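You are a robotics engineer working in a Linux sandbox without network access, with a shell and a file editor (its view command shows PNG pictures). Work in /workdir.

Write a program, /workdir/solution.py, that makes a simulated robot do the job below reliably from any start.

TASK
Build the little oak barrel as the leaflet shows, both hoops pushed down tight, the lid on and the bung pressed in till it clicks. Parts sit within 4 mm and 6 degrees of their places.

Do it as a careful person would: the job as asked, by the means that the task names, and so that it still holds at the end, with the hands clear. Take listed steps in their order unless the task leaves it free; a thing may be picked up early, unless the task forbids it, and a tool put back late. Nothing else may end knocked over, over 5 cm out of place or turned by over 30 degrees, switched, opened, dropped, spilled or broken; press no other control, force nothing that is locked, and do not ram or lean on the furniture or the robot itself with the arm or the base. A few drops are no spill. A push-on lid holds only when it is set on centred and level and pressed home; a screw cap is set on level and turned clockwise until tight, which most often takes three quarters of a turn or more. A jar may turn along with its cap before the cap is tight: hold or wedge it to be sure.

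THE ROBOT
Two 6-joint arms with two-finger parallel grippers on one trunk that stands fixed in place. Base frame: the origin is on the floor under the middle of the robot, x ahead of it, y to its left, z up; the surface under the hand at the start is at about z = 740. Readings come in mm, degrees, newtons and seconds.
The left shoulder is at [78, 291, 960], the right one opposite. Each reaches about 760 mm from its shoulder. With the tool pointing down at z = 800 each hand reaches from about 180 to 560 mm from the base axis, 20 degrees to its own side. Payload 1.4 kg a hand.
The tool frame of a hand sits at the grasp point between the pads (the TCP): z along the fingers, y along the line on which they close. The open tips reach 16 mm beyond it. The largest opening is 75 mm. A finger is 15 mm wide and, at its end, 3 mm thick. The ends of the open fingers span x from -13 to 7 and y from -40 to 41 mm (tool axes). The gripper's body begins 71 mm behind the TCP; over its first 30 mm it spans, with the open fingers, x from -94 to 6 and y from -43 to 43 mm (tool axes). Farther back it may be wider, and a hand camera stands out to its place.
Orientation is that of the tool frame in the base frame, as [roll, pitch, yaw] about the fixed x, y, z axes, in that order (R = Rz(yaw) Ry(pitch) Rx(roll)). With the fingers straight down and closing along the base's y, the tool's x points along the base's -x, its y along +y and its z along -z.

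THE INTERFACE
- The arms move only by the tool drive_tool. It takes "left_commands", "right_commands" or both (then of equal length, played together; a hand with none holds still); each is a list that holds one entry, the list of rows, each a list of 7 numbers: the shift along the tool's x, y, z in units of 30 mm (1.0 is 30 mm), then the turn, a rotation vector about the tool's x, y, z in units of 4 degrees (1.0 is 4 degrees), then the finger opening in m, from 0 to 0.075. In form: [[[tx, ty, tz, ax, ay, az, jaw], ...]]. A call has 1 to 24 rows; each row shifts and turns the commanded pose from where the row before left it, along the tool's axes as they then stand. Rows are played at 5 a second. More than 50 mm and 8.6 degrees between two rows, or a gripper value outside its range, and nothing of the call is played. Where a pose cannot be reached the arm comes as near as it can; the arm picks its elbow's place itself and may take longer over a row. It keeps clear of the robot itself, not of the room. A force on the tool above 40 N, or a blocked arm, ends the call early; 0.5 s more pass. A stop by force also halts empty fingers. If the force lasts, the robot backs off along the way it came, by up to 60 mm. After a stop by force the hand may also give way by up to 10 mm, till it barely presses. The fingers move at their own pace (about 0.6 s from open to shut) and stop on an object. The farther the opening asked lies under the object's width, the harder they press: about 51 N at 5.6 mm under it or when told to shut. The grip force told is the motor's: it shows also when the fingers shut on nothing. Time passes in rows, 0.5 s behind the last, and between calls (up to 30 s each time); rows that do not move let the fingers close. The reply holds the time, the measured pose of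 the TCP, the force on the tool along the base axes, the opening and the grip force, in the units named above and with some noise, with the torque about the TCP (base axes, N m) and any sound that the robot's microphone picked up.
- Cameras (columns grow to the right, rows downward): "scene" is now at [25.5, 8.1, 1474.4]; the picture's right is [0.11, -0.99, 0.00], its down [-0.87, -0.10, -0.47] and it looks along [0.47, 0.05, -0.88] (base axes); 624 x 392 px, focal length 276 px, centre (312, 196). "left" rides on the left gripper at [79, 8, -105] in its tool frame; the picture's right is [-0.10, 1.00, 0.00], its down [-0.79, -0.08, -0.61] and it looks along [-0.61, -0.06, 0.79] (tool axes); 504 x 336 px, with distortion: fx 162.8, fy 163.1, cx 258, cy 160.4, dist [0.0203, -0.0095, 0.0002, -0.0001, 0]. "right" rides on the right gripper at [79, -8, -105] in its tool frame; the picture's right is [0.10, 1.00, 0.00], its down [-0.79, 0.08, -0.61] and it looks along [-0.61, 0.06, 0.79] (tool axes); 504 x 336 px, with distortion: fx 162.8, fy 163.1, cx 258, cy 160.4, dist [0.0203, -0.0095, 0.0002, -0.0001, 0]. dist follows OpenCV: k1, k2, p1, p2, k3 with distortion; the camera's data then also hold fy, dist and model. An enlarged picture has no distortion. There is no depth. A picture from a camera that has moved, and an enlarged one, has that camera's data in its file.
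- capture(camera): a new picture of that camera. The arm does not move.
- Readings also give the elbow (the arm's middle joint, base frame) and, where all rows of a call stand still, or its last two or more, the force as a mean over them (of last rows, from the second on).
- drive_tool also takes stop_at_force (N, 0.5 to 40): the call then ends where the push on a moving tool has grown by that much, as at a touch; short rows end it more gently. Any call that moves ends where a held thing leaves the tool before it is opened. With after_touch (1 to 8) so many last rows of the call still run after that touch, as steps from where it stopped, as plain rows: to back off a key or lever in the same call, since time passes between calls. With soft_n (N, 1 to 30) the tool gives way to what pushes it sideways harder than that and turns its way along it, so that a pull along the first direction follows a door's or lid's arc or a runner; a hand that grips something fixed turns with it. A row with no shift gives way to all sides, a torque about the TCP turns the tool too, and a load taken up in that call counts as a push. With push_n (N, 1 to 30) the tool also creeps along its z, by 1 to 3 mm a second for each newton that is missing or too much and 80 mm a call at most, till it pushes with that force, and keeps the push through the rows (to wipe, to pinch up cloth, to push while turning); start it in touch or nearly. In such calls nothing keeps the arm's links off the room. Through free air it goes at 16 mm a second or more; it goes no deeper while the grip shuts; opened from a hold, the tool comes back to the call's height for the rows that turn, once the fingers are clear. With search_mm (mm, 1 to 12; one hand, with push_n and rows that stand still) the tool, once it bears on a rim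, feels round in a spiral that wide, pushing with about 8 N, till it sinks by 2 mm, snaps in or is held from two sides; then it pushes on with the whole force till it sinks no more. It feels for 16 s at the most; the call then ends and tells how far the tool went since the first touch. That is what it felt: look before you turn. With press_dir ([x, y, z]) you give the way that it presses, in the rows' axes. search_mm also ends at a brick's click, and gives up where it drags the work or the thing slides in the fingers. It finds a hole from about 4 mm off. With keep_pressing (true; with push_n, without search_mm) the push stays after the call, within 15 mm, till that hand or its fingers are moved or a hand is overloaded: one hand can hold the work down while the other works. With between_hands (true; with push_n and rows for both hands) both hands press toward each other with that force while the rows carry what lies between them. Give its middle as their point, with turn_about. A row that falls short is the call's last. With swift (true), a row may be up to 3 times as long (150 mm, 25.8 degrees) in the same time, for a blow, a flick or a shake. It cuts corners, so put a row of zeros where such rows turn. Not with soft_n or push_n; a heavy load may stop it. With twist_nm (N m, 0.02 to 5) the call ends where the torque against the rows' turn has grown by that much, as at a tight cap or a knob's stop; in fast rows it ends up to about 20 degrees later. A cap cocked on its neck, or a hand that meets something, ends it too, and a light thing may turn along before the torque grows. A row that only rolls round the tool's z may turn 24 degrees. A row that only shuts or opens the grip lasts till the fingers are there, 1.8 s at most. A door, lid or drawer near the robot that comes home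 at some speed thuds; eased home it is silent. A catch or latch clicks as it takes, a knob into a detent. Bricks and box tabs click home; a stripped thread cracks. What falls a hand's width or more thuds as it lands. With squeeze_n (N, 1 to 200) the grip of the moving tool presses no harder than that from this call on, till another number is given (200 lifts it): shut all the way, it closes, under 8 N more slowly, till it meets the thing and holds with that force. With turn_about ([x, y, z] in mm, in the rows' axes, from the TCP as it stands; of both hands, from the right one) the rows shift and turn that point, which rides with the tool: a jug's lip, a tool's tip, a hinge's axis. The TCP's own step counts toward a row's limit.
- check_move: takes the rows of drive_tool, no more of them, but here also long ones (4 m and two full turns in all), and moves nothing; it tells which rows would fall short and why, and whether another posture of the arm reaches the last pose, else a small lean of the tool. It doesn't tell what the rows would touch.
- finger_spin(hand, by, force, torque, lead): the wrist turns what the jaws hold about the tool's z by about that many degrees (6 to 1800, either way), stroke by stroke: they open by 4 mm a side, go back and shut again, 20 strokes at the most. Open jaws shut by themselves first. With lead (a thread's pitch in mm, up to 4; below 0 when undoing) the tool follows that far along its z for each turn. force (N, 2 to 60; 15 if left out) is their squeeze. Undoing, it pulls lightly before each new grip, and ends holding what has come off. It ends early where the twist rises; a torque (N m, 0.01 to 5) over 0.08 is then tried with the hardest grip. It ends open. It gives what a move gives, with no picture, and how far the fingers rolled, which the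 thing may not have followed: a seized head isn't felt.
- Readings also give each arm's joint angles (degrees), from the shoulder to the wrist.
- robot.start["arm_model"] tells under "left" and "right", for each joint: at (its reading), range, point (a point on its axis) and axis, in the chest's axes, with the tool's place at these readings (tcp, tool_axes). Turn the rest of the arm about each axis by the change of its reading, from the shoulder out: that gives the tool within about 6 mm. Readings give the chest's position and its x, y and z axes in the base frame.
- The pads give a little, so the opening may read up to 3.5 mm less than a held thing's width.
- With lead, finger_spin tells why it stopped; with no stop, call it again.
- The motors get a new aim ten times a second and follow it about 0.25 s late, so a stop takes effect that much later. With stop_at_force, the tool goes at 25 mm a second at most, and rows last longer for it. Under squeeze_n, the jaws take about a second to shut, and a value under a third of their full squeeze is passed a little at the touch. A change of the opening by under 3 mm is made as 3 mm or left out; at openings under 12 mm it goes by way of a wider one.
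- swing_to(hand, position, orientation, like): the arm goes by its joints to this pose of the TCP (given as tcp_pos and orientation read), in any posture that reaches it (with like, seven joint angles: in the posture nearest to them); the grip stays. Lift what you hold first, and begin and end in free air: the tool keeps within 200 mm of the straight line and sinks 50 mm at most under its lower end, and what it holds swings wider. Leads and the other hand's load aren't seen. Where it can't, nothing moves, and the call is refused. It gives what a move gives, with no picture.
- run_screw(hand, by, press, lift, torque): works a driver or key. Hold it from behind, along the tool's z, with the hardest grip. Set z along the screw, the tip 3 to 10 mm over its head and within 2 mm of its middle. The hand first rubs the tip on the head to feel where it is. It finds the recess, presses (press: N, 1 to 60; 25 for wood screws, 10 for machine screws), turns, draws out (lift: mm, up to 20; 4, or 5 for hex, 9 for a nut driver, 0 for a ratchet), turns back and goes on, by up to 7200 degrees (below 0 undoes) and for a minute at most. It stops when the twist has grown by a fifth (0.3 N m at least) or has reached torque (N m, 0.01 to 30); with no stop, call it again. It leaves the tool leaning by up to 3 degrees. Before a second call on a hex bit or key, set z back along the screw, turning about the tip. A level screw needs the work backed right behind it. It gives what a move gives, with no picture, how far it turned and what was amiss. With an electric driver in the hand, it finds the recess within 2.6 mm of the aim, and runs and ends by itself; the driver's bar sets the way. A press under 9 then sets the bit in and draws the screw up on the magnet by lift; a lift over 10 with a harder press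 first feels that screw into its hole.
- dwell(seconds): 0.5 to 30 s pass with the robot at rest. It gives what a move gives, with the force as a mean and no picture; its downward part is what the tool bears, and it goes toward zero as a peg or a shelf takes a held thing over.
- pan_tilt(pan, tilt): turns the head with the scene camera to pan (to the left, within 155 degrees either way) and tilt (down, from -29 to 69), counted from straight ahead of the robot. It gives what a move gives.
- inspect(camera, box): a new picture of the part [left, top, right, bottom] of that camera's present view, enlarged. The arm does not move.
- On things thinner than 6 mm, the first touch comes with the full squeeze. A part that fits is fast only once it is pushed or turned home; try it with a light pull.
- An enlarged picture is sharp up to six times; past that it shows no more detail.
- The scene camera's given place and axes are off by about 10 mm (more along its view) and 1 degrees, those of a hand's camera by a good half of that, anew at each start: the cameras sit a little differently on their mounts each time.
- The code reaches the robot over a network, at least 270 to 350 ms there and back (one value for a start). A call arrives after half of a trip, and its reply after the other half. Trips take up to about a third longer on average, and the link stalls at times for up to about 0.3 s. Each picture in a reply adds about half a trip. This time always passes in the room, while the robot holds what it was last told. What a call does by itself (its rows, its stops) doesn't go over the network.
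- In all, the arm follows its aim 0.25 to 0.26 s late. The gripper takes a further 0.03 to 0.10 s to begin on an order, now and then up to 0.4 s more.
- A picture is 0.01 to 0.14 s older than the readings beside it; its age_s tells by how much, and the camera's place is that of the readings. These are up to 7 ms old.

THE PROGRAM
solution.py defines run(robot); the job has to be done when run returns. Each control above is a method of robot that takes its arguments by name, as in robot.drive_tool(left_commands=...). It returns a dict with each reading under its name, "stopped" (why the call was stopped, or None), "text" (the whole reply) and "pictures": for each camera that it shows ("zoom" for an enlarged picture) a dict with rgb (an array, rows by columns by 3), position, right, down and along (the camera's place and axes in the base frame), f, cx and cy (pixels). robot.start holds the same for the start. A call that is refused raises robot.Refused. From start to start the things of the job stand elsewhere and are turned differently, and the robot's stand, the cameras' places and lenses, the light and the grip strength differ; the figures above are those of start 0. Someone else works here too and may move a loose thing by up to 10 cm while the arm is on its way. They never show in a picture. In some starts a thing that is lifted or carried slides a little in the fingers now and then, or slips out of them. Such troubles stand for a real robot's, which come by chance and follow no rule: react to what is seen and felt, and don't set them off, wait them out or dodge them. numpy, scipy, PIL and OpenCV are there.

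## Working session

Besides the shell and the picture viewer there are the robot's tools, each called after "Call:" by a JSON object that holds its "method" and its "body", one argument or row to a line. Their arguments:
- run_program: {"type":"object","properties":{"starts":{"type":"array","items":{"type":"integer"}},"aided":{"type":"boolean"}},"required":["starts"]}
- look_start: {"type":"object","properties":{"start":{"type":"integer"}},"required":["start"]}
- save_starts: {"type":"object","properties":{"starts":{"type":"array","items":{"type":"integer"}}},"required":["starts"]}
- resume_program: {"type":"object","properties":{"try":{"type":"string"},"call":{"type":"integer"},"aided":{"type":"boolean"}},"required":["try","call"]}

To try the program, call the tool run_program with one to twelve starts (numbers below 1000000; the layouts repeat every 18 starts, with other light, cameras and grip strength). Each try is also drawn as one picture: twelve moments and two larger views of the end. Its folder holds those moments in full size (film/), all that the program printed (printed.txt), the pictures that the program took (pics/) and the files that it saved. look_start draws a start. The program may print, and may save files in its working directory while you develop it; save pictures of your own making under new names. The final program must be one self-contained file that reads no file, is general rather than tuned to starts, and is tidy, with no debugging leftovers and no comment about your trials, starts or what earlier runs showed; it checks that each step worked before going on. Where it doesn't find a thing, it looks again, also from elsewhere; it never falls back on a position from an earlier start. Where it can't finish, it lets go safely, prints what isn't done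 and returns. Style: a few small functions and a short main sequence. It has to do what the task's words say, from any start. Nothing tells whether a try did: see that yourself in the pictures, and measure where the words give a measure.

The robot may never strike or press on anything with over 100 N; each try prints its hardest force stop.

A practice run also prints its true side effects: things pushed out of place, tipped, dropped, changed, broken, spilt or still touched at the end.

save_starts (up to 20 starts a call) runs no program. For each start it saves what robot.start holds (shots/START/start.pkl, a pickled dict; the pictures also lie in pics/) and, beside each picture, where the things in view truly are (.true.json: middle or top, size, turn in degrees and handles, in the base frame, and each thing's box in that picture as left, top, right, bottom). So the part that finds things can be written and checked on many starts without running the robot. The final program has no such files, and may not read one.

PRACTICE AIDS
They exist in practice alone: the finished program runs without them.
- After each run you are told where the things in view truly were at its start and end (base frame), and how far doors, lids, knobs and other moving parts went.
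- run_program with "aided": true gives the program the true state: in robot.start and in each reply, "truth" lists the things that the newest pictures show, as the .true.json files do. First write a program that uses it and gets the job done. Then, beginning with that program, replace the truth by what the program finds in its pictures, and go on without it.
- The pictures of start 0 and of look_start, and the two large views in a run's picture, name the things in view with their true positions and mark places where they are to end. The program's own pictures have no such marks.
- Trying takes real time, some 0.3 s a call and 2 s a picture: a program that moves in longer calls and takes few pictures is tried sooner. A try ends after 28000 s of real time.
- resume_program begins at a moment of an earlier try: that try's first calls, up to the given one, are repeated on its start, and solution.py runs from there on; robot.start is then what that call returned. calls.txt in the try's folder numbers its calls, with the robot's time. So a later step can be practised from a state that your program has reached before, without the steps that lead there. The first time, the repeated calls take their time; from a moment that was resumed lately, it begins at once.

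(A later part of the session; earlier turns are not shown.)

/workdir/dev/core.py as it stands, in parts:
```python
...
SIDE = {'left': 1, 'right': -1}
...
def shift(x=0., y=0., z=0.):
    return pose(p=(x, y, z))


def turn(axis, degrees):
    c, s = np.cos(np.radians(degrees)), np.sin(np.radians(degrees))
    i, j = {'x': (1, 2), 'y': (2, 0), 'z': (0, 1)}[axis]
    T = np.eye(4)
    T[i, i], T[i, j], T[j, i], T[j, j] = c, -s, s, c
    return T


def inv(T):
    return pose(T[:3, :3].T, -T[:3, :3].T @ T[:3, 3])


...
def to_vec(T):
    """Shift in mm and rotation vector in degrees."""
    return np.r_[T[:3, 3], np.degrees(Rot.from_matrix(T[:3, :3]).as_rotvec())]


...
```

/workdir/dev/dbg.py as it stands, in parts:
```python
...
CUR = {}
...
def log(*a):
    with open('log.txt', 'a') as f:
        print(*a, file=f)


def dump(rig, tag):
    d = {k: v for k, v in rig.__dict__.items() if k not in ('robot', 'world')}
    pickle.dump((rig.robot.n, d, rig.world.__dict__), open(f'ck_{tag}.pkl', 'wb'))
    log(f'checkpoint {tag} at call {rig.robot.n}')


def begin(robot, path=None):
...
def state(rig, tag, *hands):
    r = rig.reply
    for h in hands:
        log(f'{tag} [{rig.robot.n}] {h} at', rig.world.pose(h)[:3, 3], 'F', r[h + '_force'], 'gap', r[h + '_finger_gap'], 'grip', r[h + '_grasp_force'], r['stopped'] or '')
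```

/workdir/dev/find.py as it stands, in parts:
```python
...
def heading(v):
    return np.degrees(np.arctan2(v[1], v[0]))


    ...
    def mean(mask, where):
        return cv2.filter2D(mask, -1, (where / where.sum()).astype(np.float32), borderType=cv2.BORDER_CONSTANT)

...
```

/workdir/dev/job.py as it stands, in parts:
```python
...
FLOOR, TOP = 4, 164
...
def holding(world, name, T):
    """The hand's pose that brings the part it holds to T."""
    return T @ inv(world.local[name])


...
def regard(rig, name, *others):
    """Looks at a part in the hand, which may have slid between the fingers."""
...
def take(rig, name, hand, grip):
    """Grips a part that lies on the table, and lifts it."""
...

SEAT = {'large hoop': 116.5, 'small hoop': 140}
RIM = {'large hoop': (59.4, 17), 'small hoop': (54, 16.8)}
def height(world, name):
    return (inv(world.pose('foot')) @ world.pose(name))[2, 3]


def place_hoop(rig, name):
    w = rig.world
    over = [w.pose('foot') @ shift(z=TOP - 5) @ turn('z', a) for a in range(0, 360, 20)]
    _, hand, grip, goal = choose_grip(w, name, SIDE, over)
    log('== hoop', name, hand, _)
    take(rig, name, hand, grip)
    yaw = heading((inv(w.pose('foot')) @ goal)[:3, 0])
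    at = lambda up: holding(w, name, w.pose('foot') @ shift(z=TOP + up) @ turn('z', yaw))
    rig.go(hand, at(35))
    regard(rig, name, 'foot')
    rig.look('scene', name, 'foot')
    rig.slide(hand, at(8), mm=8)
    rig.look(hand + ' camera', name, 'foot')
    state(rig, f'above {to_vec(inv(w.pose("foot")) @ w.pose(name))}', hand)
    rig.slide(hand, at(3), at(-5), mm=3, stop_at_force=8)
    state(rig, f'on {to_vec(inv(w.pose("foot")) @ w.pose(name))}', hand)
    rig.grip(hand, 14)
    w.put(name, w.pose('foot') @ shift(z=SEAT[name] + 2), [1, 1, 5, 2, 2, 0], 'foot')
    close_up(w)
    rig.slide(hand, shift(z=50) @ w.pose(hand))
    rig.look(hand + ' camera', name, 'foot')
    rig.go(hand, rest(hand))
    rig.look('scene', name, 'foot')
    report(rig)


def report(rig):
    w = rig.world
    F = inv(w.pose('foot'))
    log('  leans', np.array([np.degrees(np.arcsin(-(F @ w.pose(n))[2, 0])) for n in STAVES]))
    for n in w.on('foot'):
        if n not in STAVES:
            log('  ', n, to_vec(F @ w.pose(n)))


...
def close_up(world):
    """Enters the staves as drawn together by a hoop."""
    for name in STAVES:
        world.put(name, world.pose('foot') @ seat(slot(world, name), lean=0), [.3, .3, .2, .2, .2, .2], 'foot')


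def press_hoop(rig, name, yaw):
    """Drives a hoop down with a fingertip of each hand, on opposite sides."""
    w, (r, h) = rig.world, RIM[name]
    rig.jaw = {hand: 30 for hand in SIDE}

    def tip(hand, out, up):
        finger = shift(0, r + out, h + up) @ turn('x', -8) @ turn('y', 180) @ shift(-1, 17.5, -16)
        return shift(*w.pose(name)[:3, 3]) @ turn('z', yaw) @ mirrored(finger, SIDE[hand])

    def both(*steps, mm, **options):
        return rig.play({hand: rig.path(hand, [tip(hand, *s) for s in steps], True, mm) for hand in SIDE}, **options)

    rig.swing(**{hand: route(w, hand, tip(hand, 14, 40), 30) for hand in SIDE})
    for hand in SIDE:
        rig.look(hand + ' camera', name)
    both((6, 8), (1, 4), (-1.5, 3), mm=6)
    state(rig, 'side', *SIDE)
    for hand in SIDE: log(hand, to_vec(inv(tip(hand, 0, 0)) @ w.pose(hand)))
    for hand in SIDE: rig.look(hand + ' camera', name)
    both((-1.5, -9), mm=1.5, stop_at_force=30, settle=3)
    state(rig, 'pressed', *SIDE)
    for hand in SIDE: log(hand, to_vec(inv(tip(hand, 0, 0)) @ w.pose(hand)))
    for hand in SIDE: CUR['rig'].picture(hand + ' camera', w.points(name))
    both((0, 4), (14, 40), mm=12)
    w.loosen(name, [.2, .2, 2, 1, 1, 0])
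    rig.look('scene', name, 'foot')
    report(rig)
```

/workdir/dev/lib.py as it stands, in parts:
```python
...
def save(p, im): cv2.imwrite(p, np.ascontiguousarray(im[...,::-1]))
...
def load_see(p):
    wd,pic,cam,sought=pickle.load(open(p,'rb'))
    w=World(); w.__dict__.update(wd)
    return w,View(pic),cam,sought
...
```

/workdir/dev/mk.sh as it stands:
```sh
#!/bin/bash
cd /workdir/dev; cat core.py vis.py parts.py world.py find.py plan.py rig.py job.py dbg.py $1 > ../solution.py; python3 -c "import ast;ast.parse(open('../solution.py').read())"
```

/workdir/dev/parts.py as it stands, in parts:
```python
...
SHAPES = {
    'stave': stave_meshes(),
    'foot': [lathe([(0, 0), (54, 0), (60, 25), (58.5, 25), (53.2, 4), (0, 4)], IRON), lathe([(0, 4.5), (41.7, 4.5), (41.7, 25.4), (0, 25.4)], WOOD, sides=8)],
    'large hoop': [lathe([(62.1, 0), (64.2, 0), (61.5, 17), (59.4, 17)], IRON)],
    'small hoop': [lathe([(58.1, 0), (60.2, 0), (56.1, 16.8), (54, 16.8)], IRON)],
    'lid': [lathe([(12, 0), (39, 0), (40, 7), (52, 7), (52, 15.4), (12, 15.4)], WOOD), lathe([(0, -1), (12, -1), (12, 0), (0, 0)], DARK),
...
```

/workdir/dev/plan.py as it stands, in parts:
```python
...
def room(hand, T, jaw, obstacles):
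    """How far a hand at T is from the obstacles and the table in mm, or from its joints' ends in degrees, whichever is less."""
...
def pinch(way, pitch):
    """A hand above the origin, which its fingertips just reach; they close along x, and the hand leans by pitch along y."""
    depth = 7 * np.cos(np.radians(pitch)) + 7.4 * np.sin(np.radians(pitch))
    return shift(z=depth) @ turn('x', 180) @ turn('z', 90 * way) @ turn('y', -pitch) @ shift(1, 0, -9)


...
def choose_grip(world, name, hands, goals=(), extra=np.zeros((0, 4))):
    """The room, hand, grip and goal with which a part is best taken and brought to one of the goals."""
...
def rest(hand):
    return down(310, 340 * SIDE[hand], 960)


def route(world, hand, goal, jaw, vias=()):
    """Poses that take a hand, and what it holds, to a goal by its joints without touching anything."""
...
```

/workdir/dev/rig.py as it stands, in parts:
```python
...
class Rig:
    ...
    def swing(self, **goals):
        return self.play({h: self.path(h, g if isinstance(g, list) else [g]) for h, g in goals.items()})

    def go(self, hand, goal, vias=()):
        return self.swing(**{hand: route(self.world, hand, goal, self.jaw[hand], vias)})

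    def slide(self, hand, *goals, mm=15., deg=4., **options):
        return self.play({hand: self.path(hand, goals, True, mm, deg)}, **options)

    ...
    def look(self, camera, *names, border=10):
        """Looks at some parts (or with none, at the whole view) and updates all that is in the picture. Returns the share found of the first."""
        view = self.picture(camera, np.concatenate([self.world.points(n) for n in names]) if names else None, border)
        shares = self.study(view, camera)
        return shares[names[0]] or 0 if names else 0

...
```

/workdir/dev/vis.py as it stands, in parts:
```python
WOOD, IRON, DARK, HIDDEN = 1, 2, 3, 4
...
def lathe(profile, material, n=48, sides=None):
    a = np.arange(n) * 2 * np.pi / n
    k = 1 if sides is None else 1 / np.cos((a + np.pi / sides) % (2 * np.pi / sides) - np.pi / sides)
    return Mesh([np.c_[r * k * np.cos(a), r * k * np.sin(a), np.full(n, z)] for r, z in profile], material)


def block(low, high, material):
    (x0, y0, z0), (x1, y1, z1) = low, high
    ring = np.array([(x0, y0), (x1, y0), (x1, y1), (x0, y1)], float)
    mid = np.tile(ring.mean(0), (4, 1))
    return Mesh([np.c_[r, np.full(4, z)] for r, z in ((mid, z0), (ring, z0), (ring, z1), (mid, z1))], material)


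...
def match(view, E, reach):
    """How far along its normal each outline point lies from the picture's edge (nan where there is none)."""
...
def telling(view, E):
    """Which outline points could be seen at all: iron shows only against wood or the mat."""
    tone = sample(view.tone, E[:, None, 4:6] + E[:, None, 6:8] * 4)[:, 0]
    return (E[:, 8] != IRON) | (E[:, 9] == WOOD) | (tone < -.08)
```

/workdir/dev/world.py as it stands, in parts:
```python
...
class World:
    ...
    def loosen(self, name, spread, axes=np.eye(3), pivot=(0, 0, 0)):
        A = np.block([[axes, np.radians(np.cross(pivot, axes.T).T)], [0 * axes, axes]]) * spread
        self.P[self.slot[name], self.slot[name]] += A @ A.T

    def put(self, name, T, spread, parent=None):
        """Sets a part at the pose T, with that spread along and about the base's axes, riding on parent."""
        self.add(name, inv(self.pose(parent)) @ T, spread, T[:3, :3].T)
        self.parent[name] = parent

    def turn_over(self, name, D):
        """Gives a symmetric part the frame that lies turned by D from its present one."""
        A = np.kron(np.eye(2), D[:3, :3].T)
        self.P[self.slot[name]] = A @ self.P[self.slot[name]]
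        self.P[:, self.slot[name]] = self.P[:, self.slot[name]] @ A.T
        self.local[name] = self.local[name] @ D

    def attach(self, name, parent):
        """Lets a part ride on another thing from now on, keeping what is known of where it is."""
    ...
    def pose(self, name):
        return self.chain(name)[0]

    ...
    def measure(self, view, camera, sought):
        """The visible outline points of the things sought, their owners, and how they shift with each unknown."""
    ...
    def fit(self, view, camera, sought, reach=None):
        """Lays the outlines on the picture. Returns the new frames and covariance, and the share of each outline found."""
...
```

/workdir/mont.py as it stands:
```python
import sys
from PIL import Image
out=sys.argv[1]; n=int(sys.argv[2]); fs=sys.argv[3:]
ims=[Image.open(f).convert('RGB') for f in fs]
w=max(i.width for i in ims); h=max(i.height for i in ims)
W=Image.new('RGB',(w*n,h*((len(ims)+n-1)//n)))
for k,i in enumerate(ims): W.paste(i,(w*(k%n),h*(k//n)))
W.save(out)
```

Call:
{"method": "resume_program", "body": {
  "try": "019_start4",
  "call": 333
}}

```text
start 4: the program ran to its end; ended at 613 s after 23 calls; force stops 0; side effects: none; picture: runs/020_start4/film.png
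truly, at the start (base frame, mm): barrel foot middle [315.0, -60.0, 752.0], turned 85.0 degrees; oak stave middle [338.0, -186.0, 751.0], turned -159.0 degrees; oak stave middle [300.0, -300.0, 751.0], turned -148.0 degrees; oak stave middle [310.0, -375.0, 751.0], turned -177.0 degrees; oak stave middle [384.0, -485.0, 751.0], turned 165.0 degrees; oak stave middle [309.0, 51.0, 751.0], turned -148.0 degrees; oak stave middle [362.0, 138.0, 751.0], turned -148.0 degrees; oak stave middle [338.0, 224.0, 751.0], turned 126.0 degrees; oak stave middle [327.0, 335.0, 751.0], turned 147.0 degrees; large hoop middle [534.0, 145.0, 748.0], turned -170.0 degrees; small hoop middle [541.0, 346.0, 748.0], turned 26.0 degrees; barrel lid middle [538.0, -135.0, 755.0], turned -42.0 degrees; cork bung middle [617.0, -365.0, 755.0], turned -24.0 degrees
truly, at the end (base frame, mm): barrel foot middle [324.0, 5.0, 752.0], turned 68.0 degrees; oak stave middle [373.0, -14.0, 824.0], turned -22.0 degrees; oak stave middle [345.0, -43.0, 824.0], turned -67.0 degrees; oak stave middle [304.0, -44.0, 824.0], turned -112.0 degrees; oak stave middle [276.0, -16.0, 824.0], turned -157.0 degrees; oak stave middle [275.0, 24.0, 824.0], turned 158.0 degrees; oak stave middle [372.0, 26.0, 824.0], turned 23.0 degrees; oak stave middle [343.0, 54.0, 824.0], turned 68.0 degrees; oak stave middle [303.0, 53.0, 824.0], turned 113.0 degrees; large hoop middle [324.0, 5.0, 864.0], turned 153.0 degrees; small hoop middle [541.0, 346.0, 748.0], turned 26.0 degrees; barrel lid middle [538.0, -135.0, 755.0], turned -42.0 degrees; cork bung middle [617.0, -365.0, 755.0], turned -24.0 degrees
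```

```bash
cd /workdir/runs/020_start4; cut -c1-240 log.txt; ls pics | tr '\n' ' '; ls film
```

```text
  [335] left camera: foot 0.30/0.7/0.3, lid 1.00/1.4/0.3, large 0.75/1.0/1.3, s1 0.95/0.5/0.3, s3 0.92/0.6/0.3, s4 0.97/0.4/0.3, s5 0.87/0.6/0.3, s7 0.95/0.5/0.4, left 0.93/0.0/0.0
  [336] right camera: foot 0.37/1.8/0.2, large 0.73/1.8/0.4, s1 1.00/1.6/0.2, s2 0.91/1.7/0.1, s3 1.00/1.6/0.2, s4 0.87/1.7/0.2, s5 1.00/1.6/0.2, s6 0.88/1.6/0.2, s7 0.88/1.7/0.2, right 1.00/0.1/0.0
side [337] left at [285.5  63.  891. ] F [-1.4, 1.3, 0.1] gap 29.9 grip 0.0 
side [337] right at [375.2 -65.2 890.2] F [2.0, -0.1, 0.4] gap 30.3 grip 0.0 
left [ 1.4 -0.4 -3.  -0.3  0.2 -0.1]
right [ 1.4  1.8 -2.   0.1  0.2 -0.3]
  [338] left camera: foot 0.39/1.4/0.2, large 0.80/1.2/0.2, s2 1.00/1.4/0.1, s3 0.76/1.3/0.2, s4 0.94/1.4/0.2, s5 0.96/1.2/0.2, s6 1.00/1.4/0.2, s7 0.76/1.3/0.2, left 0.93/0.0/0.0
  [339] right camera: foot 0.30/1.7/0.2, large 0.75/1.5/0.3, s3 0.89/1.6/0.2, s4 0.87/1.4/0.2, s5 1.00/1.6/0.2, s6 0.98/1.5/0.2, s7 0.87/1.5/0.2, right 0.94/0.0/0.0
pressed [340] left at [285.1  63.5 885.4] F [-0.8, 7.4, 18.5] gap 29.8 grip 0.0 
pressed [340] right at [375.8 -66.1 885.9] F [3.5, 0.3, 14.0] gap 30.3 grip 0.0 
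left [ 1.5  1.   2.4 -0.5  0.8  0. ]
right [ 1.5  0.1  2.1  0.1 -0.1  0.1]
  [344] scene: foot 0.46/0.2/0.0, lid 0.97/0.1/0.0, large 0.75/0.7/0.6, s0 0.95/0.1/0.0, s1 0.80/0.2/0.0, s2 1.00/0.2/0.1, s3 0.50/0.2/0.0, s4 0.74/0.2/0.0, s5 0.78/0.2/0.0, s6 0.88/0.2/0.0, s7 0.77/0.2/0.0, left 0.84/1.7/0.2, right 0.60/1.
  leans [ 0.   0.   0.1 -0.1 -0.   0.   0.1 -0.1]
   large hoop [  0.5  -0.2 117.4  -0.2  -1.3   0. ]
  [346] left camera: foot 0.36/2.5/0.2, large 0.78/1.8/0.6, s0 0.91/2.1/0.2, s1 0.87/2.2/0.2, s3 0.90/2.3/0.2, s4 1.00/2.2/0.2, s5 0.88/2.3/0.2, s6 0.94/2.1/0.2, s7 0.95/2.2/0.2, left 0.85/0.0/0.0, right 1.00/1.7/0.1
  [347] right camera: foot 0.30/1.9/0.4, large 0.64/1.8/0.6, s0 1.00/1.7/0.4, s1 0.95/1.9/0.4, s3 0.95/2.0/0.4, s4 0.86/1.6/0.4, s5 0.92/2.1/0.4, s6 0.20/1.4/0.4, s7 0.75/1.8/0.4, right 0.86/0.2/0.0
side [348] left at [376.8  63.  890.5] F [-0.5, 0.7, 0.2] gap 29.9 grip 0.1 
side [348] right at [287.1 -66.5 891.5] F [-1.8, -2.6, -1.2] gap 30.3 grip 0.0 
left [ 0.7 -0.2 -3.4 -0.3  0.3  0. ]
right [-0.2  1.3 -4.3  0.   0.2 -0.1]
  [349] left camera: foot 0.54/2.4/0.2, lid 0.97/2.6/0.2, large 0.74/2.0/0.3, s0 0.93/2.1/0.2, s1 0.77/2.0/0.2, s3 0.95/2.1/0.2, s4 1.00/2.2/0.2, s5 0.82/2.1/0.2, s7 0.63/2.1/0.2, left 0.99/0.0/0.0
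  [350] right camera: foot 0.44/0.9/0.1, lid 1.00/0.9/0.1, large 0.65/0.9/0.1, s0 0.94/0.8/0.1, s1 1.00/0.9/0.1, s3 0.79/0.9/0.1, s4 0.84/0.9/0.1, s5 0.81/0.9/0.1, s7 0.80/0.9/0.1, right 0.96/0.0/0.0
pressed [351] left at [376.   63.7 885.4] F [5.2, 1.2, 15.7] gap 29.9 grip 0.0 
pressed [351] right at [284.9 -66.9 885. ] F [-0.9, -7.9, 21.7] gap 29.9 grip 0.0 
left [ 1.7  0.6  1.6 -0.  -0.3 -0.1]
right [ 1.4 -1.2  1.9 -0.   0.6  0.2]
  [355] scene: foot 0.41/0.1/0.0, large 0.70/0.2/0.5, s0 0.95/0.1/0.0, s1 0.75/0.1/0.0, s2 1.00/0.1/0.0, s3 0.65/0.1/0.0, s4 0.83/0.1/0.0, s5 0.71/0.1/0.0, s6 0.84/0.1/0.0, s7 0.86/0.1/0.0, left 0.56/1.6/0.2, right 0.83/1.9/0.2
  leans [ 0.  -0.   0.1 -0.  -0.  -0.   0.1 -0.1]
   large hoop [  0.5  -0.2 117.1  -1.   -1.2   0. ]
checkpoint h2 at call 356
386_zoom.json 386_zoom.png 388_zoom.json 388_zoom.png 389_zoom.json 389_zoom.png 391_zoom.json 391_zoom.png 392_zoom.json 392_zoom.png 394_zoom.json 394_zoom.png 395_zoom.json 395_zoom.png 397_zoom.json 397_zoom.png 399_zoom.json 399_zoom.png 400_zoom.json 400_zoom.png 403_zoom.json 403_zoom.png 404_zoom.json 404_zoom.png 406_zoom.json 406_zoom.png 407_zoom.json 407_zoom.png 409_zoom.json 409_zoom.png 00_541s.png
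01_541s.png
02_571s.png
03_571s.png
04_571s.png
05_571s.png
06_601s.png
07_601s.png
08_601s.png
09_601s.png
10_613s.png
11_613s.png
```

```bash
cd /workdir/runs/020_start4; python3 /workdir/mont.py /tmp/m.png 2 pics/394_zoom.png pics/395_zoom.png pics/406_zoom.png o355.jpg
```

```text
(no output)
```

View /tmp/m.png

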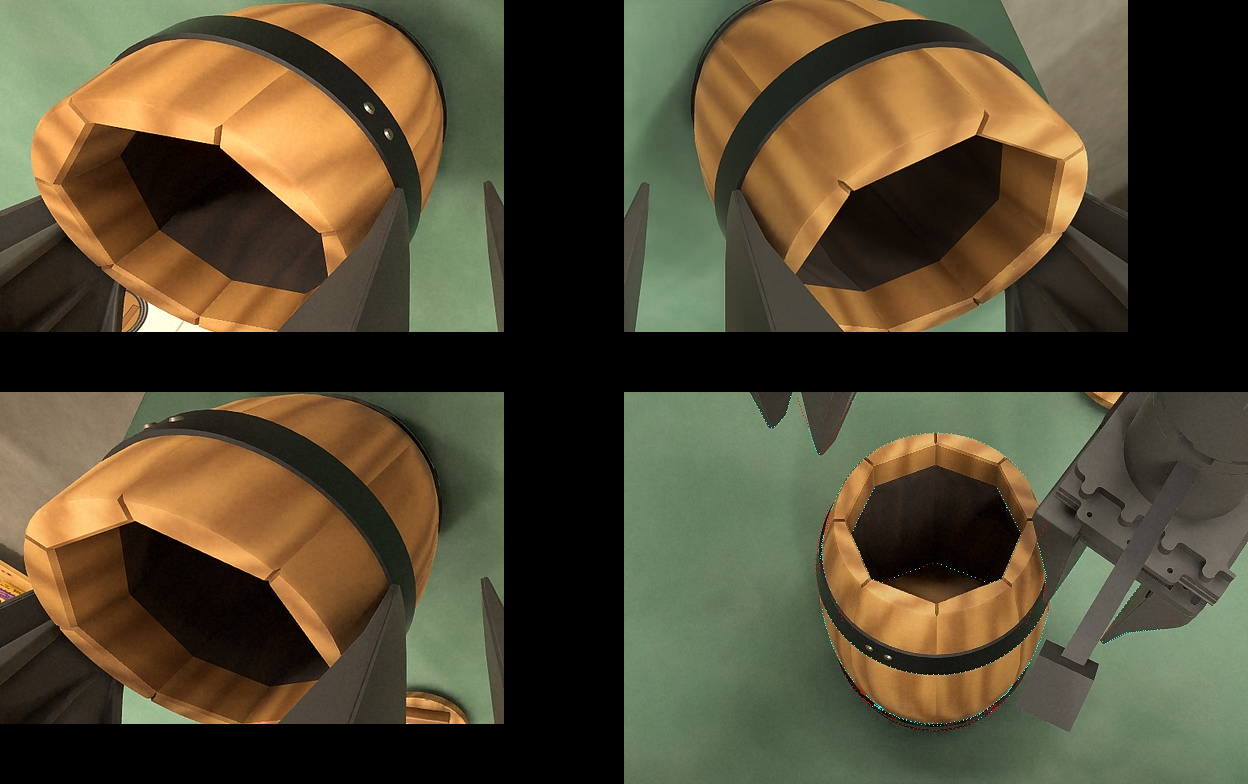

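```bash
cd /workdir/dev; python3 - <<'E'
s=open('job.py').read()
old=s[s.index("def place_hoop("):s.index("def report(")]
new='''def bring(rig, name, base, z, step):
    """Holds a part over its place, z above the base part and turned by a multiple of step. Returns the hand, and its pose by height."""
    w = rig.world
    place = lambda yaw, up=0: w.pose(base) @ shift(z=z + up) @ turn('z', yaw)
    if w.parent[name] is None:
        _, hand, grip, _ = choose_grip(w, name, SIDE, [place(yaw) for yaw in range(0, 360, 45)])
        log('== bring', name, hand, _)
        take(rig, name, hand, grip)
    hand = w.parent[name]
    if name == 'bung':
        w.turn_over(name, turn('z', heading(inv(w.local[name])[:3, 1]) - 90))
    yaw = max(range(0, 360, step), key=lambda a: room(hand, holding(w, name, place(a)), 30, np.zeros((0, 4))))
    at = lambda up: holding(w, name, place(yaw, up))
    rig.go(hand, at(42))
    regard(rig, name, base)
    rig.look('scene', name, base)
    rig.slide(hand, at(17), mm=8)
    rig.look(hand + ' camera', name, base)
    state(rig, f'above {to_vec(inv(place(yaw)) @ w.pose(name))}', hand)
    return hand, at


def place_hoop(rig, name):
    w = rig.world
    hand, at = bring(rig, name, 'foot', TOP - 6, 15)
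    rig.slide(hand, at(9), at(0), mm=3, stop_at_force=8)
    state(rig, f'on {to_vec(inv(w.pose("foot")) @ w.pose(name))}', hand)
    rig.grip(hand, 14)
    w.put(name, w.pose('foot') @ shift(z=SEAT[name] + 2), [1, 1, 5, 2, 2, 0], 'foot')
    close_up(w)
    rig.slide(hand, shift(z=50) @ w.pose(hand))
    rig.look(hand + ' camera', name, 'foot')
    rig.go(hand, rest(hand))
    rig.look('scene', name, 'foot')
    report(rig)


def place_lid(rig):
    w = rig.world
    hand, at = bring(rig, 'lid', 'foot', SEAT['lid'], 45)
    rig.slide(hand, at(10), at(-2), mm=2, stop_at_force=10)
    state(rig, f'on {to_vec(inv(w.pose("foot")) @ w.pose("lid"))}', hand)
    rig.grip(hand, 24)
    w.attach('lid', 'foot')
    w.loosen('lid', [1, 1, 1.5, 1, 1, 1])
    rig.slide(hand, shift(z=40) @ w.pose(hand))
    rig.look(hand + ' camera', 'lid')
    report(rig)
    rig.jaw[hand] = 62
    over = min((pinch(way, 0) for way in (1, -1)), key=lambda g: np.linalg.norm(to_vec(inv(w.pose(hand)) @ w.pose('lid') @ g)[3:]))
    top = lambda up: w.pose('lid') @ shift(z=29.6 + up) @ over
    rig.slide(hand, top(20), top(4), mm=10)
    rig.slide(hand, top(-12), mm=2, stop_at_force=28, settle=3)
    state(rig, f'pressed {to_vec(inv(top(0)) @ w.pose(hand))}', hand)
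    rig.slide(hand, top(40))
    w.loosen('lid', [.5, .5, 1.5, 1, 1, .5])
    rig.look(hand + ' camera', 'lid')
    rig.go(hand, rest(hand))
    rig.look('scene', 'lid', 'foot')
    report(rig)


def place_bung(rig):
    w = rig.world
    hand, at = bring(rig, 'bung', 'lid', 4.4, 180)
    rig.slide(hand, at(13), mm=2)
    rig.look(hand + ' camera', 'bung', 'lid')
    for goal, force in ((0, 10), (-12, 30)):
        rig.slide(hand, at(goal), mm=1.5, stop_at_force=force, settle=3)
        state(rig, f'on {to_vec(inv(w.pose("lid")) @ w.pose("bung"))}', hand)
        log({k: v for k, v in rig.reply.items() if k not in ('pictures', 'text') and not k.startswith(('left', 'right', 'chest'))})
    rig.grip(hand, 44)
    w.put('bung', w.pose('lid') @ shift(z=4.4), [1, 1, 4, 2, 2, 0], 'lid')
    rig.slide(hand, shift(z=40) @ w.pose(hand))
    rig.look(hand + ' camera', 'bung', 'lid')
    rig.go(hand, rest(hand))
    rig.look('scene', 'lid', 'foot')
    log('bung', to_vec(w.local['bung']))


'''
s=s.replace(old,new)
s=s.replace("'small hoop': 140}","'small hoop': 140, 'lid': 157}")
s=s.replace("both((-1.5, -9), mm=1.5, stop_at_force=30, settle=3)","both((-1.5, -12), mm=1.5, stop_at_force=28, settle=3)")
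s=s.replace("    for hand in SIDE: rig.look(hand + ' camera', name)\n    both((-1.5","    both((-1.5")
open('job.py','w').write(s)
E
cat > e11.py <<'E'

def run(robot):
    rig = begin(robot, '/workdir/runs/020_start4/ck_h2.pkl')
    CUR['keep'] = True
    w = rig.world
    place_hoop(rig, 'small hoop')
    dump(rig, 'h3')
    press_hoop(rig, 'small hoop', 35)
    press_hoop(rig, 'small hoop', -35)
    rig.swing(**{h: route(w, h, rest(h), 30) for h in SIDE})
    dump(rig, 'h4')
    place_lid(rig)
    dump(rig, 'l')
    place_bung(rig)
E
./mk.sh e11.py
```

```text
(no output)
```

Call:
{"method": "resume_program", "body": {
  "try": "020_start4",
  "call": 356
}}

```text
start 4: the program ran to its end; ended at 761 s after 84 calls; force stops 0; side effects: none; picture: runs/021_start4/film.png
truly, at the start (base frame, mm): barrel foot middle [315.0, -60.0, 752.0], turned 85.0 degrees; oak stave middle [338.0, -186.0, 751.0], turned -159.0 degrees; oak stave middle [300.0, -300.0, 751.0], turned -148.0 degrees; oak stave middle [310.0, -375.0, 751.0], turned -177.0 degrees; oak stave middle [384.0, -485.0, 751.0], turned 165.0 degrees; oak stave middle [309.0, 51.0, 751.0], turned -148.0 degrees; oak stave middle [362.0, 138.0, 751.0], turned -148.0 degrees; oak stave middle [338.0, 224.0, 751.0], turned 126.0 degrees; oak stave middle [327.0, 335.0, 751.0], turned 147.0 degrees; large hoop middle [534.0, 145.0, 748.0], turned -170.0 degrees; small hoop middle [541.0, 346.0, 748.0], turned 26.0 degrees; barrel lid middle [538.0, -135.0, 755.0], turned -42.0 degrees; cork bung middle [617.0, -365.0, 755.0], turned -24.0 degrees
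truly, at the end (base frame, mm): barrel foot middle [324.0, 5.0, 752.0], turned 68.0 degrees; oak stave middle [373.0, -14.0, 824.0], turned -22.0 degrees; oak stave middle [345.0, -43.0, 824.0], turned -67.0 degrees; oak stave middle [305.0, -44.0, 824.0], turned -112.0 degrees; oak stave middle [276.0, -16.0, 824.0], turned -157.0 degrees; oak stave middle [275.0, 24.0, 824.0], turned 158.0 degrees; oak stave middle [372.0, 26.0, 824.0], turned 23.0 degrees; oak stave middle [343.0, 54.0, 824.0], turned 68.0 degrees; oak stave middle [303.0, 53.0, 824.0], turned 113.0 degrees; large hoop middle [324.0, 5.0, 865.0], turned 153.0 degrees; small hoop middle [324.0, 5.0, 890.0], turned -71.0 degrees; barrel lid middle [325.0, 5.0, 912.0], turned -22.0 degrees; cork bung middle [325.0, 5.0, 917.0], turned -12.0 degrees
```

```bash
cd /workdir/runs/021_start4; sed -E 's/, s[0-7] [0-9./]+//g' log.txt | cut -c1-330
```

```text
== bring small hoop left [[ -0.4   0.9  -0.  330.5]
 [ -0.9  -0.4  -0.   -1.7]
 [ -0.    0.    1.  897.4]
 [  0.    0.    0.    1. ]]
  [358] left camera: small 0.76/0.7/0.2, left 1.00/0.0/0.0
  [360] left camera: small 0.78/0.4/0.2, left 0.88/0.0/0.0
gripped [362] left at [607.  340.3 762.2] F [-2.8, -0.9, 0.4] gap 1.9 grip 55.6 
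  [364] left camera: small 0.86/4.6/3.1
lifted [364] left at [605.7 339.3 829.6] F [2.3, 0.5, -1.7] gap 1.9 grip 56.0 
in hand [-0.3 -0.3 -2.2 -1.2 -0.3  2.9]
  [367] left camera: foot 0.00/1.0/0.1, lid 0.68/1.2/0.1, large 0.70/0.9/0.1, small 0.90/0.1/0.1, bung 0.64/1.4/0.1
    in hand [-0.1  0.  -0.1  0.1 -0.1 -0.1]
  [368] scene: foot 0.44/0.0/0.0, lid 0.86/0.1/0.0, large 0.68/0.0/0.1, small 0.71/0.2/0.1
  [370] left camera: foot 0.00/0.4/0.0, lid 0.62/0.4/0.0, large 0.73/0.3/0.0, small 0.90/0.0/0.0, bung 0.61/0.4/0.1
above [ 0.7  0.  17.1  0.3 -0.1  0.2] [370] left at [320.6 -55.2 935.8] F [-0.5, -0.2, -0.2] gap 1.9 grip 56.2 
on [   0.3   -0.   157.4   -0.     0.4 -119.7] [371] left at [321.3 -54.5 918. ] F [-1.7, -0.4, 0.1] gap 1.9 grip 55.4 
  [374] left camera: foot 0.45/0.9/0.1, lid 0.95/0.6/0.1, large 0.79/0.8/0.1, small 0.77/0.7/0.7, left 0.86/0.0/0.0
  [376] scene: foot 0.36/0.0/0.0, lid 0.92/0.0/0.0, large 0.78/0.1/0.1, small 0.70/0.1/0.5
  leans [ 0.1  0.   0.1  0.  -0.  -0.1  0.  -0. ]
   large hoop [  0.6  -0.3 116.8  -1.2  -1.2  -0. ]
   small hoop [  0.5   0.1 141.1  -0.5  -0.2  -0. ]
checkpoint h3 at call 376
  [378] left camera: foot 0.21/1.0/0.3, lid 0.94/1.5/0.3, large 0.75/0.7/0.3, small 0.66/0.6/0.2, left 0.97/0.0/0.0
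  [379] right camera: foot 0.41/1.7/0.1, large 0.59/1.5/0.1, small 0.27/1.4/0.2, right 0.95/0.1/0.0
side [380] left at [291.1  59.8 915.3] F [-2.0, 2.0, -0.3] gap 29.8 grip 0.1 
side [380] right at [373.8 -62.8 912.7] F [2.6, 0.7, 1.0] gap 30.3 grip 0.1 
left [-1.5 -1.  -4.4 -0.1  0.2  0.1]
right [ 1.  -0.9 -2.   0.5  0.2  0. ]
pressed [381] left at [287.9  59.8 907. ] F [-0.1, 7.8, 22.7] gap 29.6 grip 0.1 
pressed [381] right at [374.6 -64.3 901.1] F [1.5, -2.1, 3.0] gap 29.9 grip 0.0 
left [ 1.1  1.9  3.6 -0.4  0.5  0. ]
right [ 1.3 -4.2  9.3  1.3  0.3 -0.3]
  [385] scene: foot 0.43/0.0/0.0, lid 1.00/0.0/0.0, large 0.56/0.0/0.0, small 0.60/0.7/0.3, left 0.88/0.8/0.1, right 0.79/1.1/0.1
  leans [ 0.1  0.1  0.1 -0.  -0.  -0.1  0.1 -0. ]
   large hoop [  0.6  -0.3 117.2  -1.2  -1.3  -0. ]
   small hoop [  0.4   0.  142.   -0.4  -0.4  -0. ]
  [387] left camera: foot 0.52/2.2/0.2, lid 1.00/2.3/0.2, large 0.73/1.9/0.1, small 0.78/1.8/0.6, left 1.00/0.0/0.0, right 1.00/0.3/0.0
  [388] right camera: foot 0.33/0.9/0.2, lid 0.95/0.4/0.2, large 0.64/0.9/0.3, small 0.58/1.0/0.3, right 1.00/0.1/0.0
side [389] left at [373.7  58.5 915. ] F [-1.8, 0.7, -1.1] gap 29.8 grip 0.1 
side [389] right at [289.  -61.4 915.7] F [-0.5, 0.6, 0.1] gap 30.3 grip 0.1 
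left [ 0.5 -0.2 -3.   0.1  0.3  0.1]
right [ 1.1  1.  -3.6  0.3  0.1  0. ]
pressed [390] left at [372.7  58.5 910.4] F [5.0, 1.2, 20.6] gap 29.8 grip 0.1 
pressed [390] right at [288.  -61.8 908.7] F [-1.2, -6.0, 21.8] gap 29.9 grip 0.0 
left [ 1.4 -0.1  1.6  0.3 -0.3  0.1]
right [ 1.7 -0.8  3.2 -0.   1.   0. ]
  [394] scene: foot 0.41/0.0/0.0, large 0.65/0.0/0.0, small 0.57/0.2/1.0, left 0.82/1.8/0.2, right 0.93/1.6/0.2
  leans [ 0.  -0.1  0.1 -0.  -0.  -0.1  0.1 -0. ]
   large hoop [  0.5  -0.3 117.4  -1.3  -1.5   0. ]
   small hoop [  0.4   0.  142.6  -1.3  -1.7   0. ]
checkpoint h4 at call 395
== bring lid right [[  0.9   0.4  -0.  330.6]
 [ -0.4   0.9  -0.   -1.8]
 [  0.    0.    1.  896.4]
 [  0.    0.    0.    1. ]]
  [397] right camera: lid 1.00/1.6/0.1
  [399] right camera: lid 0.99/1.0/0.1, right 0.95/0.0/0.0
gripped [401] right at [ 519.  -125.3  774.5] F [-1.0, 0.1, 1.0] gap 11.2 grip 56.3 
  [403] right camera: lid 0.89/0.2/0.7
lifted [403] right at [ 518.7 -126.3  842.9] F [6.3, 2.3, -1.6] gap 11.2 grip 55.8 
in hand [ 0.1  0.  -0.9 -0.6 -0.3 -0.2]
  [405] right camera: foot 0.41/0.8/0.1, lid 0.79/0.2/0.1, large 0.73/0.9/0.1, small 0.67/1.3/0.6
    in hand [ 0.   0.  -0.2  0.  -0.1  0. ]
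  [406] scene: foot 0.40/0.0/0.0, lid 0.65/0.1/0.0, large 0.77/0.0/0.0, small 0.75/0.1/0.0
  [408] right camera: foot 0.08/0.2/0.1, lid 0.80/0.0/0.0, large 0.75/0.1/0.1, small 0.69/0.1/0.1
above [ 0.3 -0.6 17.9 -0.1  0.1  0.2] [408] right at [299.8   7.  948.6] F [0.3, 0.2, 0.2] gap 11.2 grip 56.1 
   !! [409] stopped in row 12 (right hand): the force on the tool changed by as much as was asked; the commanded pose now lies on the row's line, as far along as the tool got | stopped in row 12 (right hand): the force on the tool changed by as much as was asked; the commanded pose now lies on the row's line, as far along as the
on [ -0.7   0.8 158.9   0.1   0.  -44.7] [409] right at [298.9   8.  932.6] F [0.6, -0.5, 1.1] gap 11.2 grip 55.9 stopped in row 12 (right hand): the force on the tool changed by as much as was asked; the commanded pose now lies on the row's line, as far along as the tool got
  [412] right camera: lid 0.92/0.7/0.3, large 0.75/1.7/0.2, small 0.67/1.6/0.2, right 0.96/0.0/0.0
  leans [ 0.  -0.1  0.1 -0.  -0.1 -0.1  0.  -0. ]
   lid [  0.   -0.6 158.9   0.1  -0.  -44.8]
   large hoop [  0.5  -0.3 117.5  -1.3  -1.5  -0. ]
   small hoop [  0.6   0.2 142.   -0.5  -1.6   0. ]
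pressed [ 1.4  1.3  1.9 -0.  -0.6  0.1] [414] right at [328.8  -4.2 942. ] F [1.6, 2.8, 18.7] gap 62.2 grip 0.1 
  [416] right camera: lid 0.95/1.9/0.5, large 0.55/2.0/0.2, small 0.63/1.9/0.2, right 0.98/0.0/0.0
  [418] scene: foot 0.41/0.0/0.0, lid 0.63/0.4/0.1, large 0.79/0.0/0.0, small 0.58/0.1/0.1
  leans [ 0.  -0.1  0.1 -0.  -0.1 -0.1  0.  -0. ]
   lid [  0.5  -0.7 157.9  -0.    0.2 -45. ]
   large hoop [  0.5  -0.3 117.5  -1.3  -1.4  -0. ]
   small hoop [  0.6   0.2 142.   -0.5  -1.6   0. ]
checkpoint l at call 418
== bring bung right [[  0.4  -0.9   0.  331.4]
 [  0.9   0.4   0.   -2.2]
 [ -0.    0.    1.  901.7]
 [  0.    0.    0.    1. ]]
  [420] right camera: bung 0.73/3.3/1.3
  [422] right camera: bung 0.91/1.5/0.7, right 0.50/0.0/0.0
gripped [424] right at [ 618.6 -373.4  773.5] F [-2.9, 0.3, 0.6] gap 29.2 grip 55.8 
  [426] right camera: bung 0.75/1.5/1.2
lifted [426] right at [ 618.5 -372.8  842. ] F [0.5, 0.2, -1.1] gap 29.2 grip 55.9 
in hand [ 0.2  0.1  0.3  0.6  0.  -0.5]
  [428] right camera: lid 0.72/1.3/0.3, large 0.48/1.4/0.1, small 0.58/1.4/0.1, bung 0.58/0.1/0.8
    in hand [-0.5 -0.   0.2  0.   0.8 -0. ]
  [429] scene: lid 0.58/0.0/0.0, large 0.58/0.0/0.0, small 0.56/0.1/0.0
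  [431] right camera: lid 0.71/0.7/0.2, large 0.47/0.7/0.1, small 0.61/0.7/0.1, bung 0.37/0.0/0.0
above [ 0.5 -0.9 18.5 -0.6 -0.1 -0.2] [431] right at [326.5  -1.1 953.5] F [-0.1, -0.3, 0.3] gap 29.2 grip 56.3 
  [433] right camera: lid 0.72/0.2/0.1, large 0.42/0.2/0.0, small 0.61/0.1/0.0, bung 0.40/0.0/0.0
   !! [434] stopped in row 9 (right hand): the force on the tool changed by as much as was asked; the commanded pose now lies on the row's line, as far along as the tool got | stopped in row 9 (right hand): the force on the tool changed by as much as was asked; the commanded pose now lies on the row's line, as far along as the t
on [ 0.5 -0.6 11.3  0.4 -0.3 -0. ] [434] right at [326.2  -1.2 942. ] F [-0.8, -0.9, -0.2] gap 29.2 grip 55.7 stopped in row 9 (right hand): the force on the tool changed by as much as was asked; the commanded pose now lies on the row's line, as far along as the tool got
{'stopped': "stopped in row 9 (right hand): the force on the tool changed by as much as was asked; the commanded pose now lies on the row's line, as far along as the tool got", 'time_s': 749.2, 'head pan, tilt': [-0.1, 62.0], 'stopped in row 9 (right hand)': "the force on the tool changed by as much as was asked; the commanded p
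   !! [435] None | heard: snap
on [ 2.5 -0.3  3.6  0.2 -1.2  0.3] [435] right at [327.7  -1.4 934.1] F [-5.3, -1.1, 19.9] gap 29.2 grip 56.3 
{'stopped': None, 'time_s': 753.2, 'head pan, tilt': [-0.1, 62.0], 'heard': 'snap'}
  [438] right camera: lid 0.71/2.3/0.3, large 0.36/2.4/0.3, small 0.55/2.4/0.3
  [440] scene: foot 0.47/0.0/0.0, lid 0.18/0.0/0.0, large 0.55/0.0/0.0, small 0.24/0.0/0.0
bung [ 0.  -0.   4.4  0.   0.   0. ]
```

View /workdir/runs/021_start4/film.png

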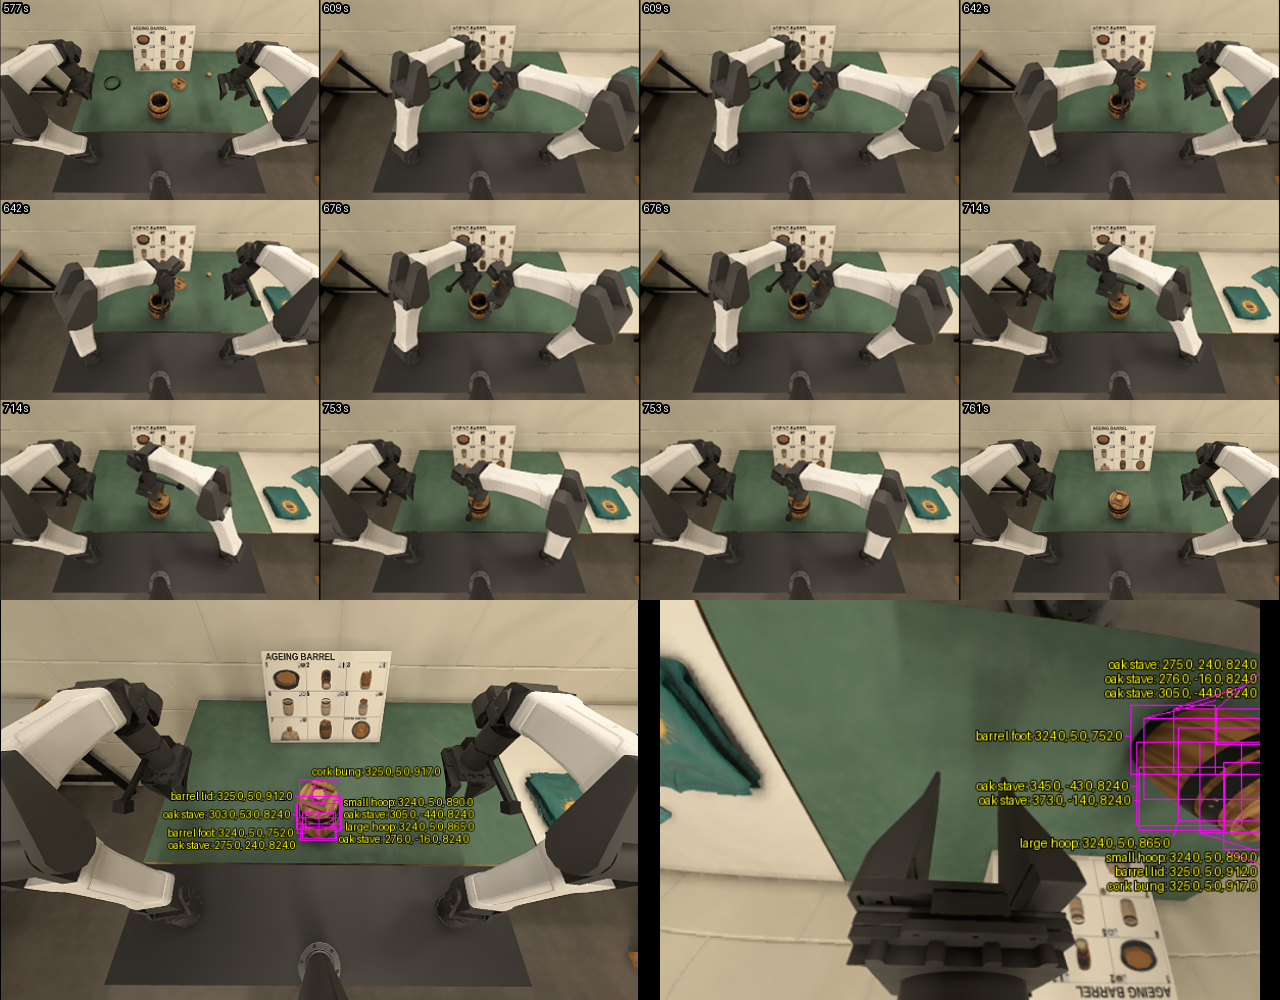

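```bash
cd /workdir/runs/021_start4; python3 /workdir/mont.py /tmp/m.png 3 o408.jpg o416.jpg o418.jpg o431.jpg o438.jpg o440.jpg; python3 -c "
from PIL import Image
im=Image.open('/tmp/m.png'); im.resize((im.width*3//4,im.height*3//4),Image.LANCZOS).save('/tmp/m.png')"
```

```text
(no output)
```

View /tmp/m.png

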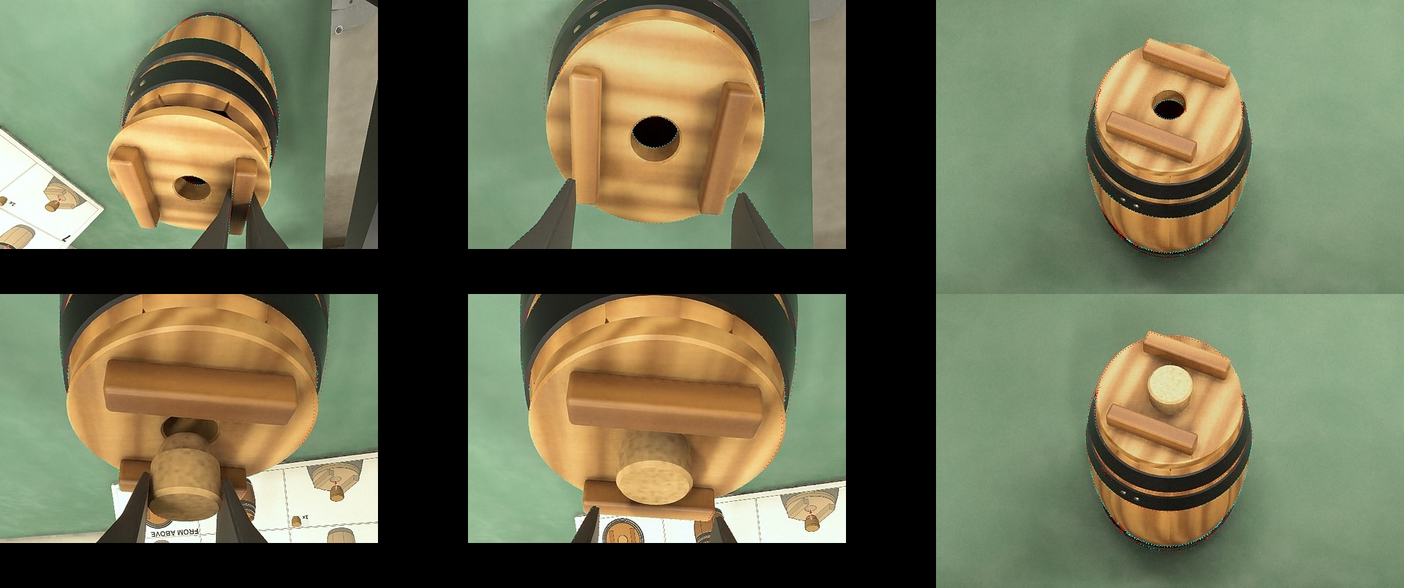

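```bash
cd /workdir/dev; cat > t13.py <<'E'
from lib import *
import copy,sys
from scipy.optimize import minimize
from multiprocessing import Pool
R='../runs/021_start4/see%d.pkl'
def lid(p):
    r,c,h0,h1,bx,bw,bl,bh,rh=p
    return [lathe([(rh, 0), (39, 0), (40, h0), (r, h0), (r, h1-c),(r-c,h1), (rh, h1)], WOOD), lathe([(0, -1), (rh, -1), (rh, 0), (0, 0)], DARK),
            *(block((s * bx - bw, -bl, h1), (s * bx + bw, bl, bh), WOOD) for s in (1, -1))]
def bung(p):
    a,b,c,d,e,h,hs=p
    return [lathe([(0, 0), (a-1.4, 0), (a, 2), (a+.1, hs), (b, hs), (c, h-e), (c-d, h), (0, h)], WOOD, 32)]
def small(p):
    return [lathe([(p[0],0),(p[1],0),(p[2],p[4]),(p[3],p[4])],IRON)]
cfg={'lid':(lid,[52,.1,7,15.4,32.2,5.3,31.4,29.6,12],(397,399,403,405,412,416,418,431,440)),
 'bung':(bung,[11.4,14.5,15.3,2,2,30,11],(420,422,426,428)),
 'small hoop':(small,[58.1,60.2,56.1,54,16.8],(358,360,364,367))}
name=sys.argv[1]; f,p0,ns=cfg[name]
data=[load_see(R%n) for n in ns]
def cost(p):
    SHAPES[name]=f(p); out=[];sh=[]
    for w,view,camera,sought in copy.deepcopy(data):
        w.loosen(name,[1,1,.5,.5,.5,.5])
        w.local,_,s=w.fit(view,camera,[name],5)
        E,owner,J=w.measure(view,camera,[name])
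        d=np.abs(match(view,E,4))[telling(view,E)]
        out.append(np.minimum(np.nan_to_num(d,nan=2),2).mean()); sh.append(s[name] or 0)
    return np.mean(out),np.array(sh)
p=np.array(p0,float); best,sh=cost(p); print(p,best,sh)
for step in (.8,.8,.4,.4,.2):
    with Pool(8) as P:
        c=[p+step*s*e for e in np.eye(len(p)) for s in (1,-1)]
        res=P.map(cost,c)
    move=sum((q-p) for q,r in zip(c,res) if r[0]<best-.003)
    cands=[p+move]+[c[int(np.argmin([r[0] for r in res]))]]
    for q in cands:
        r=cost(q)
        if r[0]<best: best,sh,p=r[0],r[1],q
    print(p,round(best,3),sh)
E
nproc; for n in lid bung "small hoop"; do OMP_NUM_THREADS=1 timeout 180 python3 t13.py "$n"; done
```

```text
2
[52.   0.1  7.  15.4 32.2  5.3 31.4 29.6 12. ] 0.43467555815044584 [0.99 0.99 0.89 0.78 0.9  0.91 0.63 0.89 0.78]
[52.   0.1  7.  15.4 32.2  5.3 31.4 29.6 12. ] 0.435 [0.99 0.99 0.89 0.78 0.9  0.91 0.63 0.89 0.78]
[52.   0.1  7.  15.4 32.2  5.3 31.4 29.6 12. ] 0.435 [0.99 0.99 0.89 0.78 0.9  0.91 0.63 0.89 0.78]
[52.   0.1  7.4 15.4 32.2  5.3 31.4 29.6 12. ] 0.429 [0.98 0.99 0.89 0.78 0.9  0.93 0.61 0.91 0.78]
[52.   0.1  7.4 15.4 32.2  5.3 31.4 29.6 12. ] 0.429 [0.98 0.99 0.89 0.78 0.9  0.93 0.61 0.91 0.78]
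[52.2  0.1  7.4 15.4 32.2  5.3 31.4 29.6 12. ] 0.426 [0.99 0.99 0.89 0.77 0.9  0.91 0.77 0.89 0.84]
[11.4 14.5 15.3  2.   2.  30.  11. ] 0.8439760127496557 [0.48 0.88 0.75 0.58]
[11.4 14.5 15.3  1.2  2.  30.  11. ] 0.738 [0.71 0.81 0.79 0.58]
[11.4 14.5 15.3  1.2  2.  30.  10.2] 0.712 [0.79 0.78 0.73 0.63]
[11.4 14.5 15.7  1.2  2.  30.  10.2] 0.584 [0.98 0.93 0.75 0.54]
[11.4 14.5 15.7  1.6  2.  30.  10.6] 0.537 [0.96 0.93 0.83 0.56]
[11.4 14.5 15.5  1.6  2.  30.  10.6] 0.508 [0.96 0.95 0.8  0.56]
[58.1 60.2 56.1 54.  16.8] 0.6280560042682338 [0.79 0.88 0.79 0.88]
[58.1 60.2 56.1 54.  16. ] 0.425 [0.81 0.88 0.92 0.96]
[58.1 60.2 56.1 54.  16. ] 0.425 [0.81 0.88 0.92 0.96]
[58.5 60.2 56.1 54.  16. ] 0.42 [0.8  0.89 0.92 0.95]
[58.5 60.2 56.1 54.  16.4] 0.38 [0.82 0.89 0.93 0.95]
[58.5 60.2 56.1 54.  16.2] 0.379 [0.8  0.89 0.93 0.95]
```

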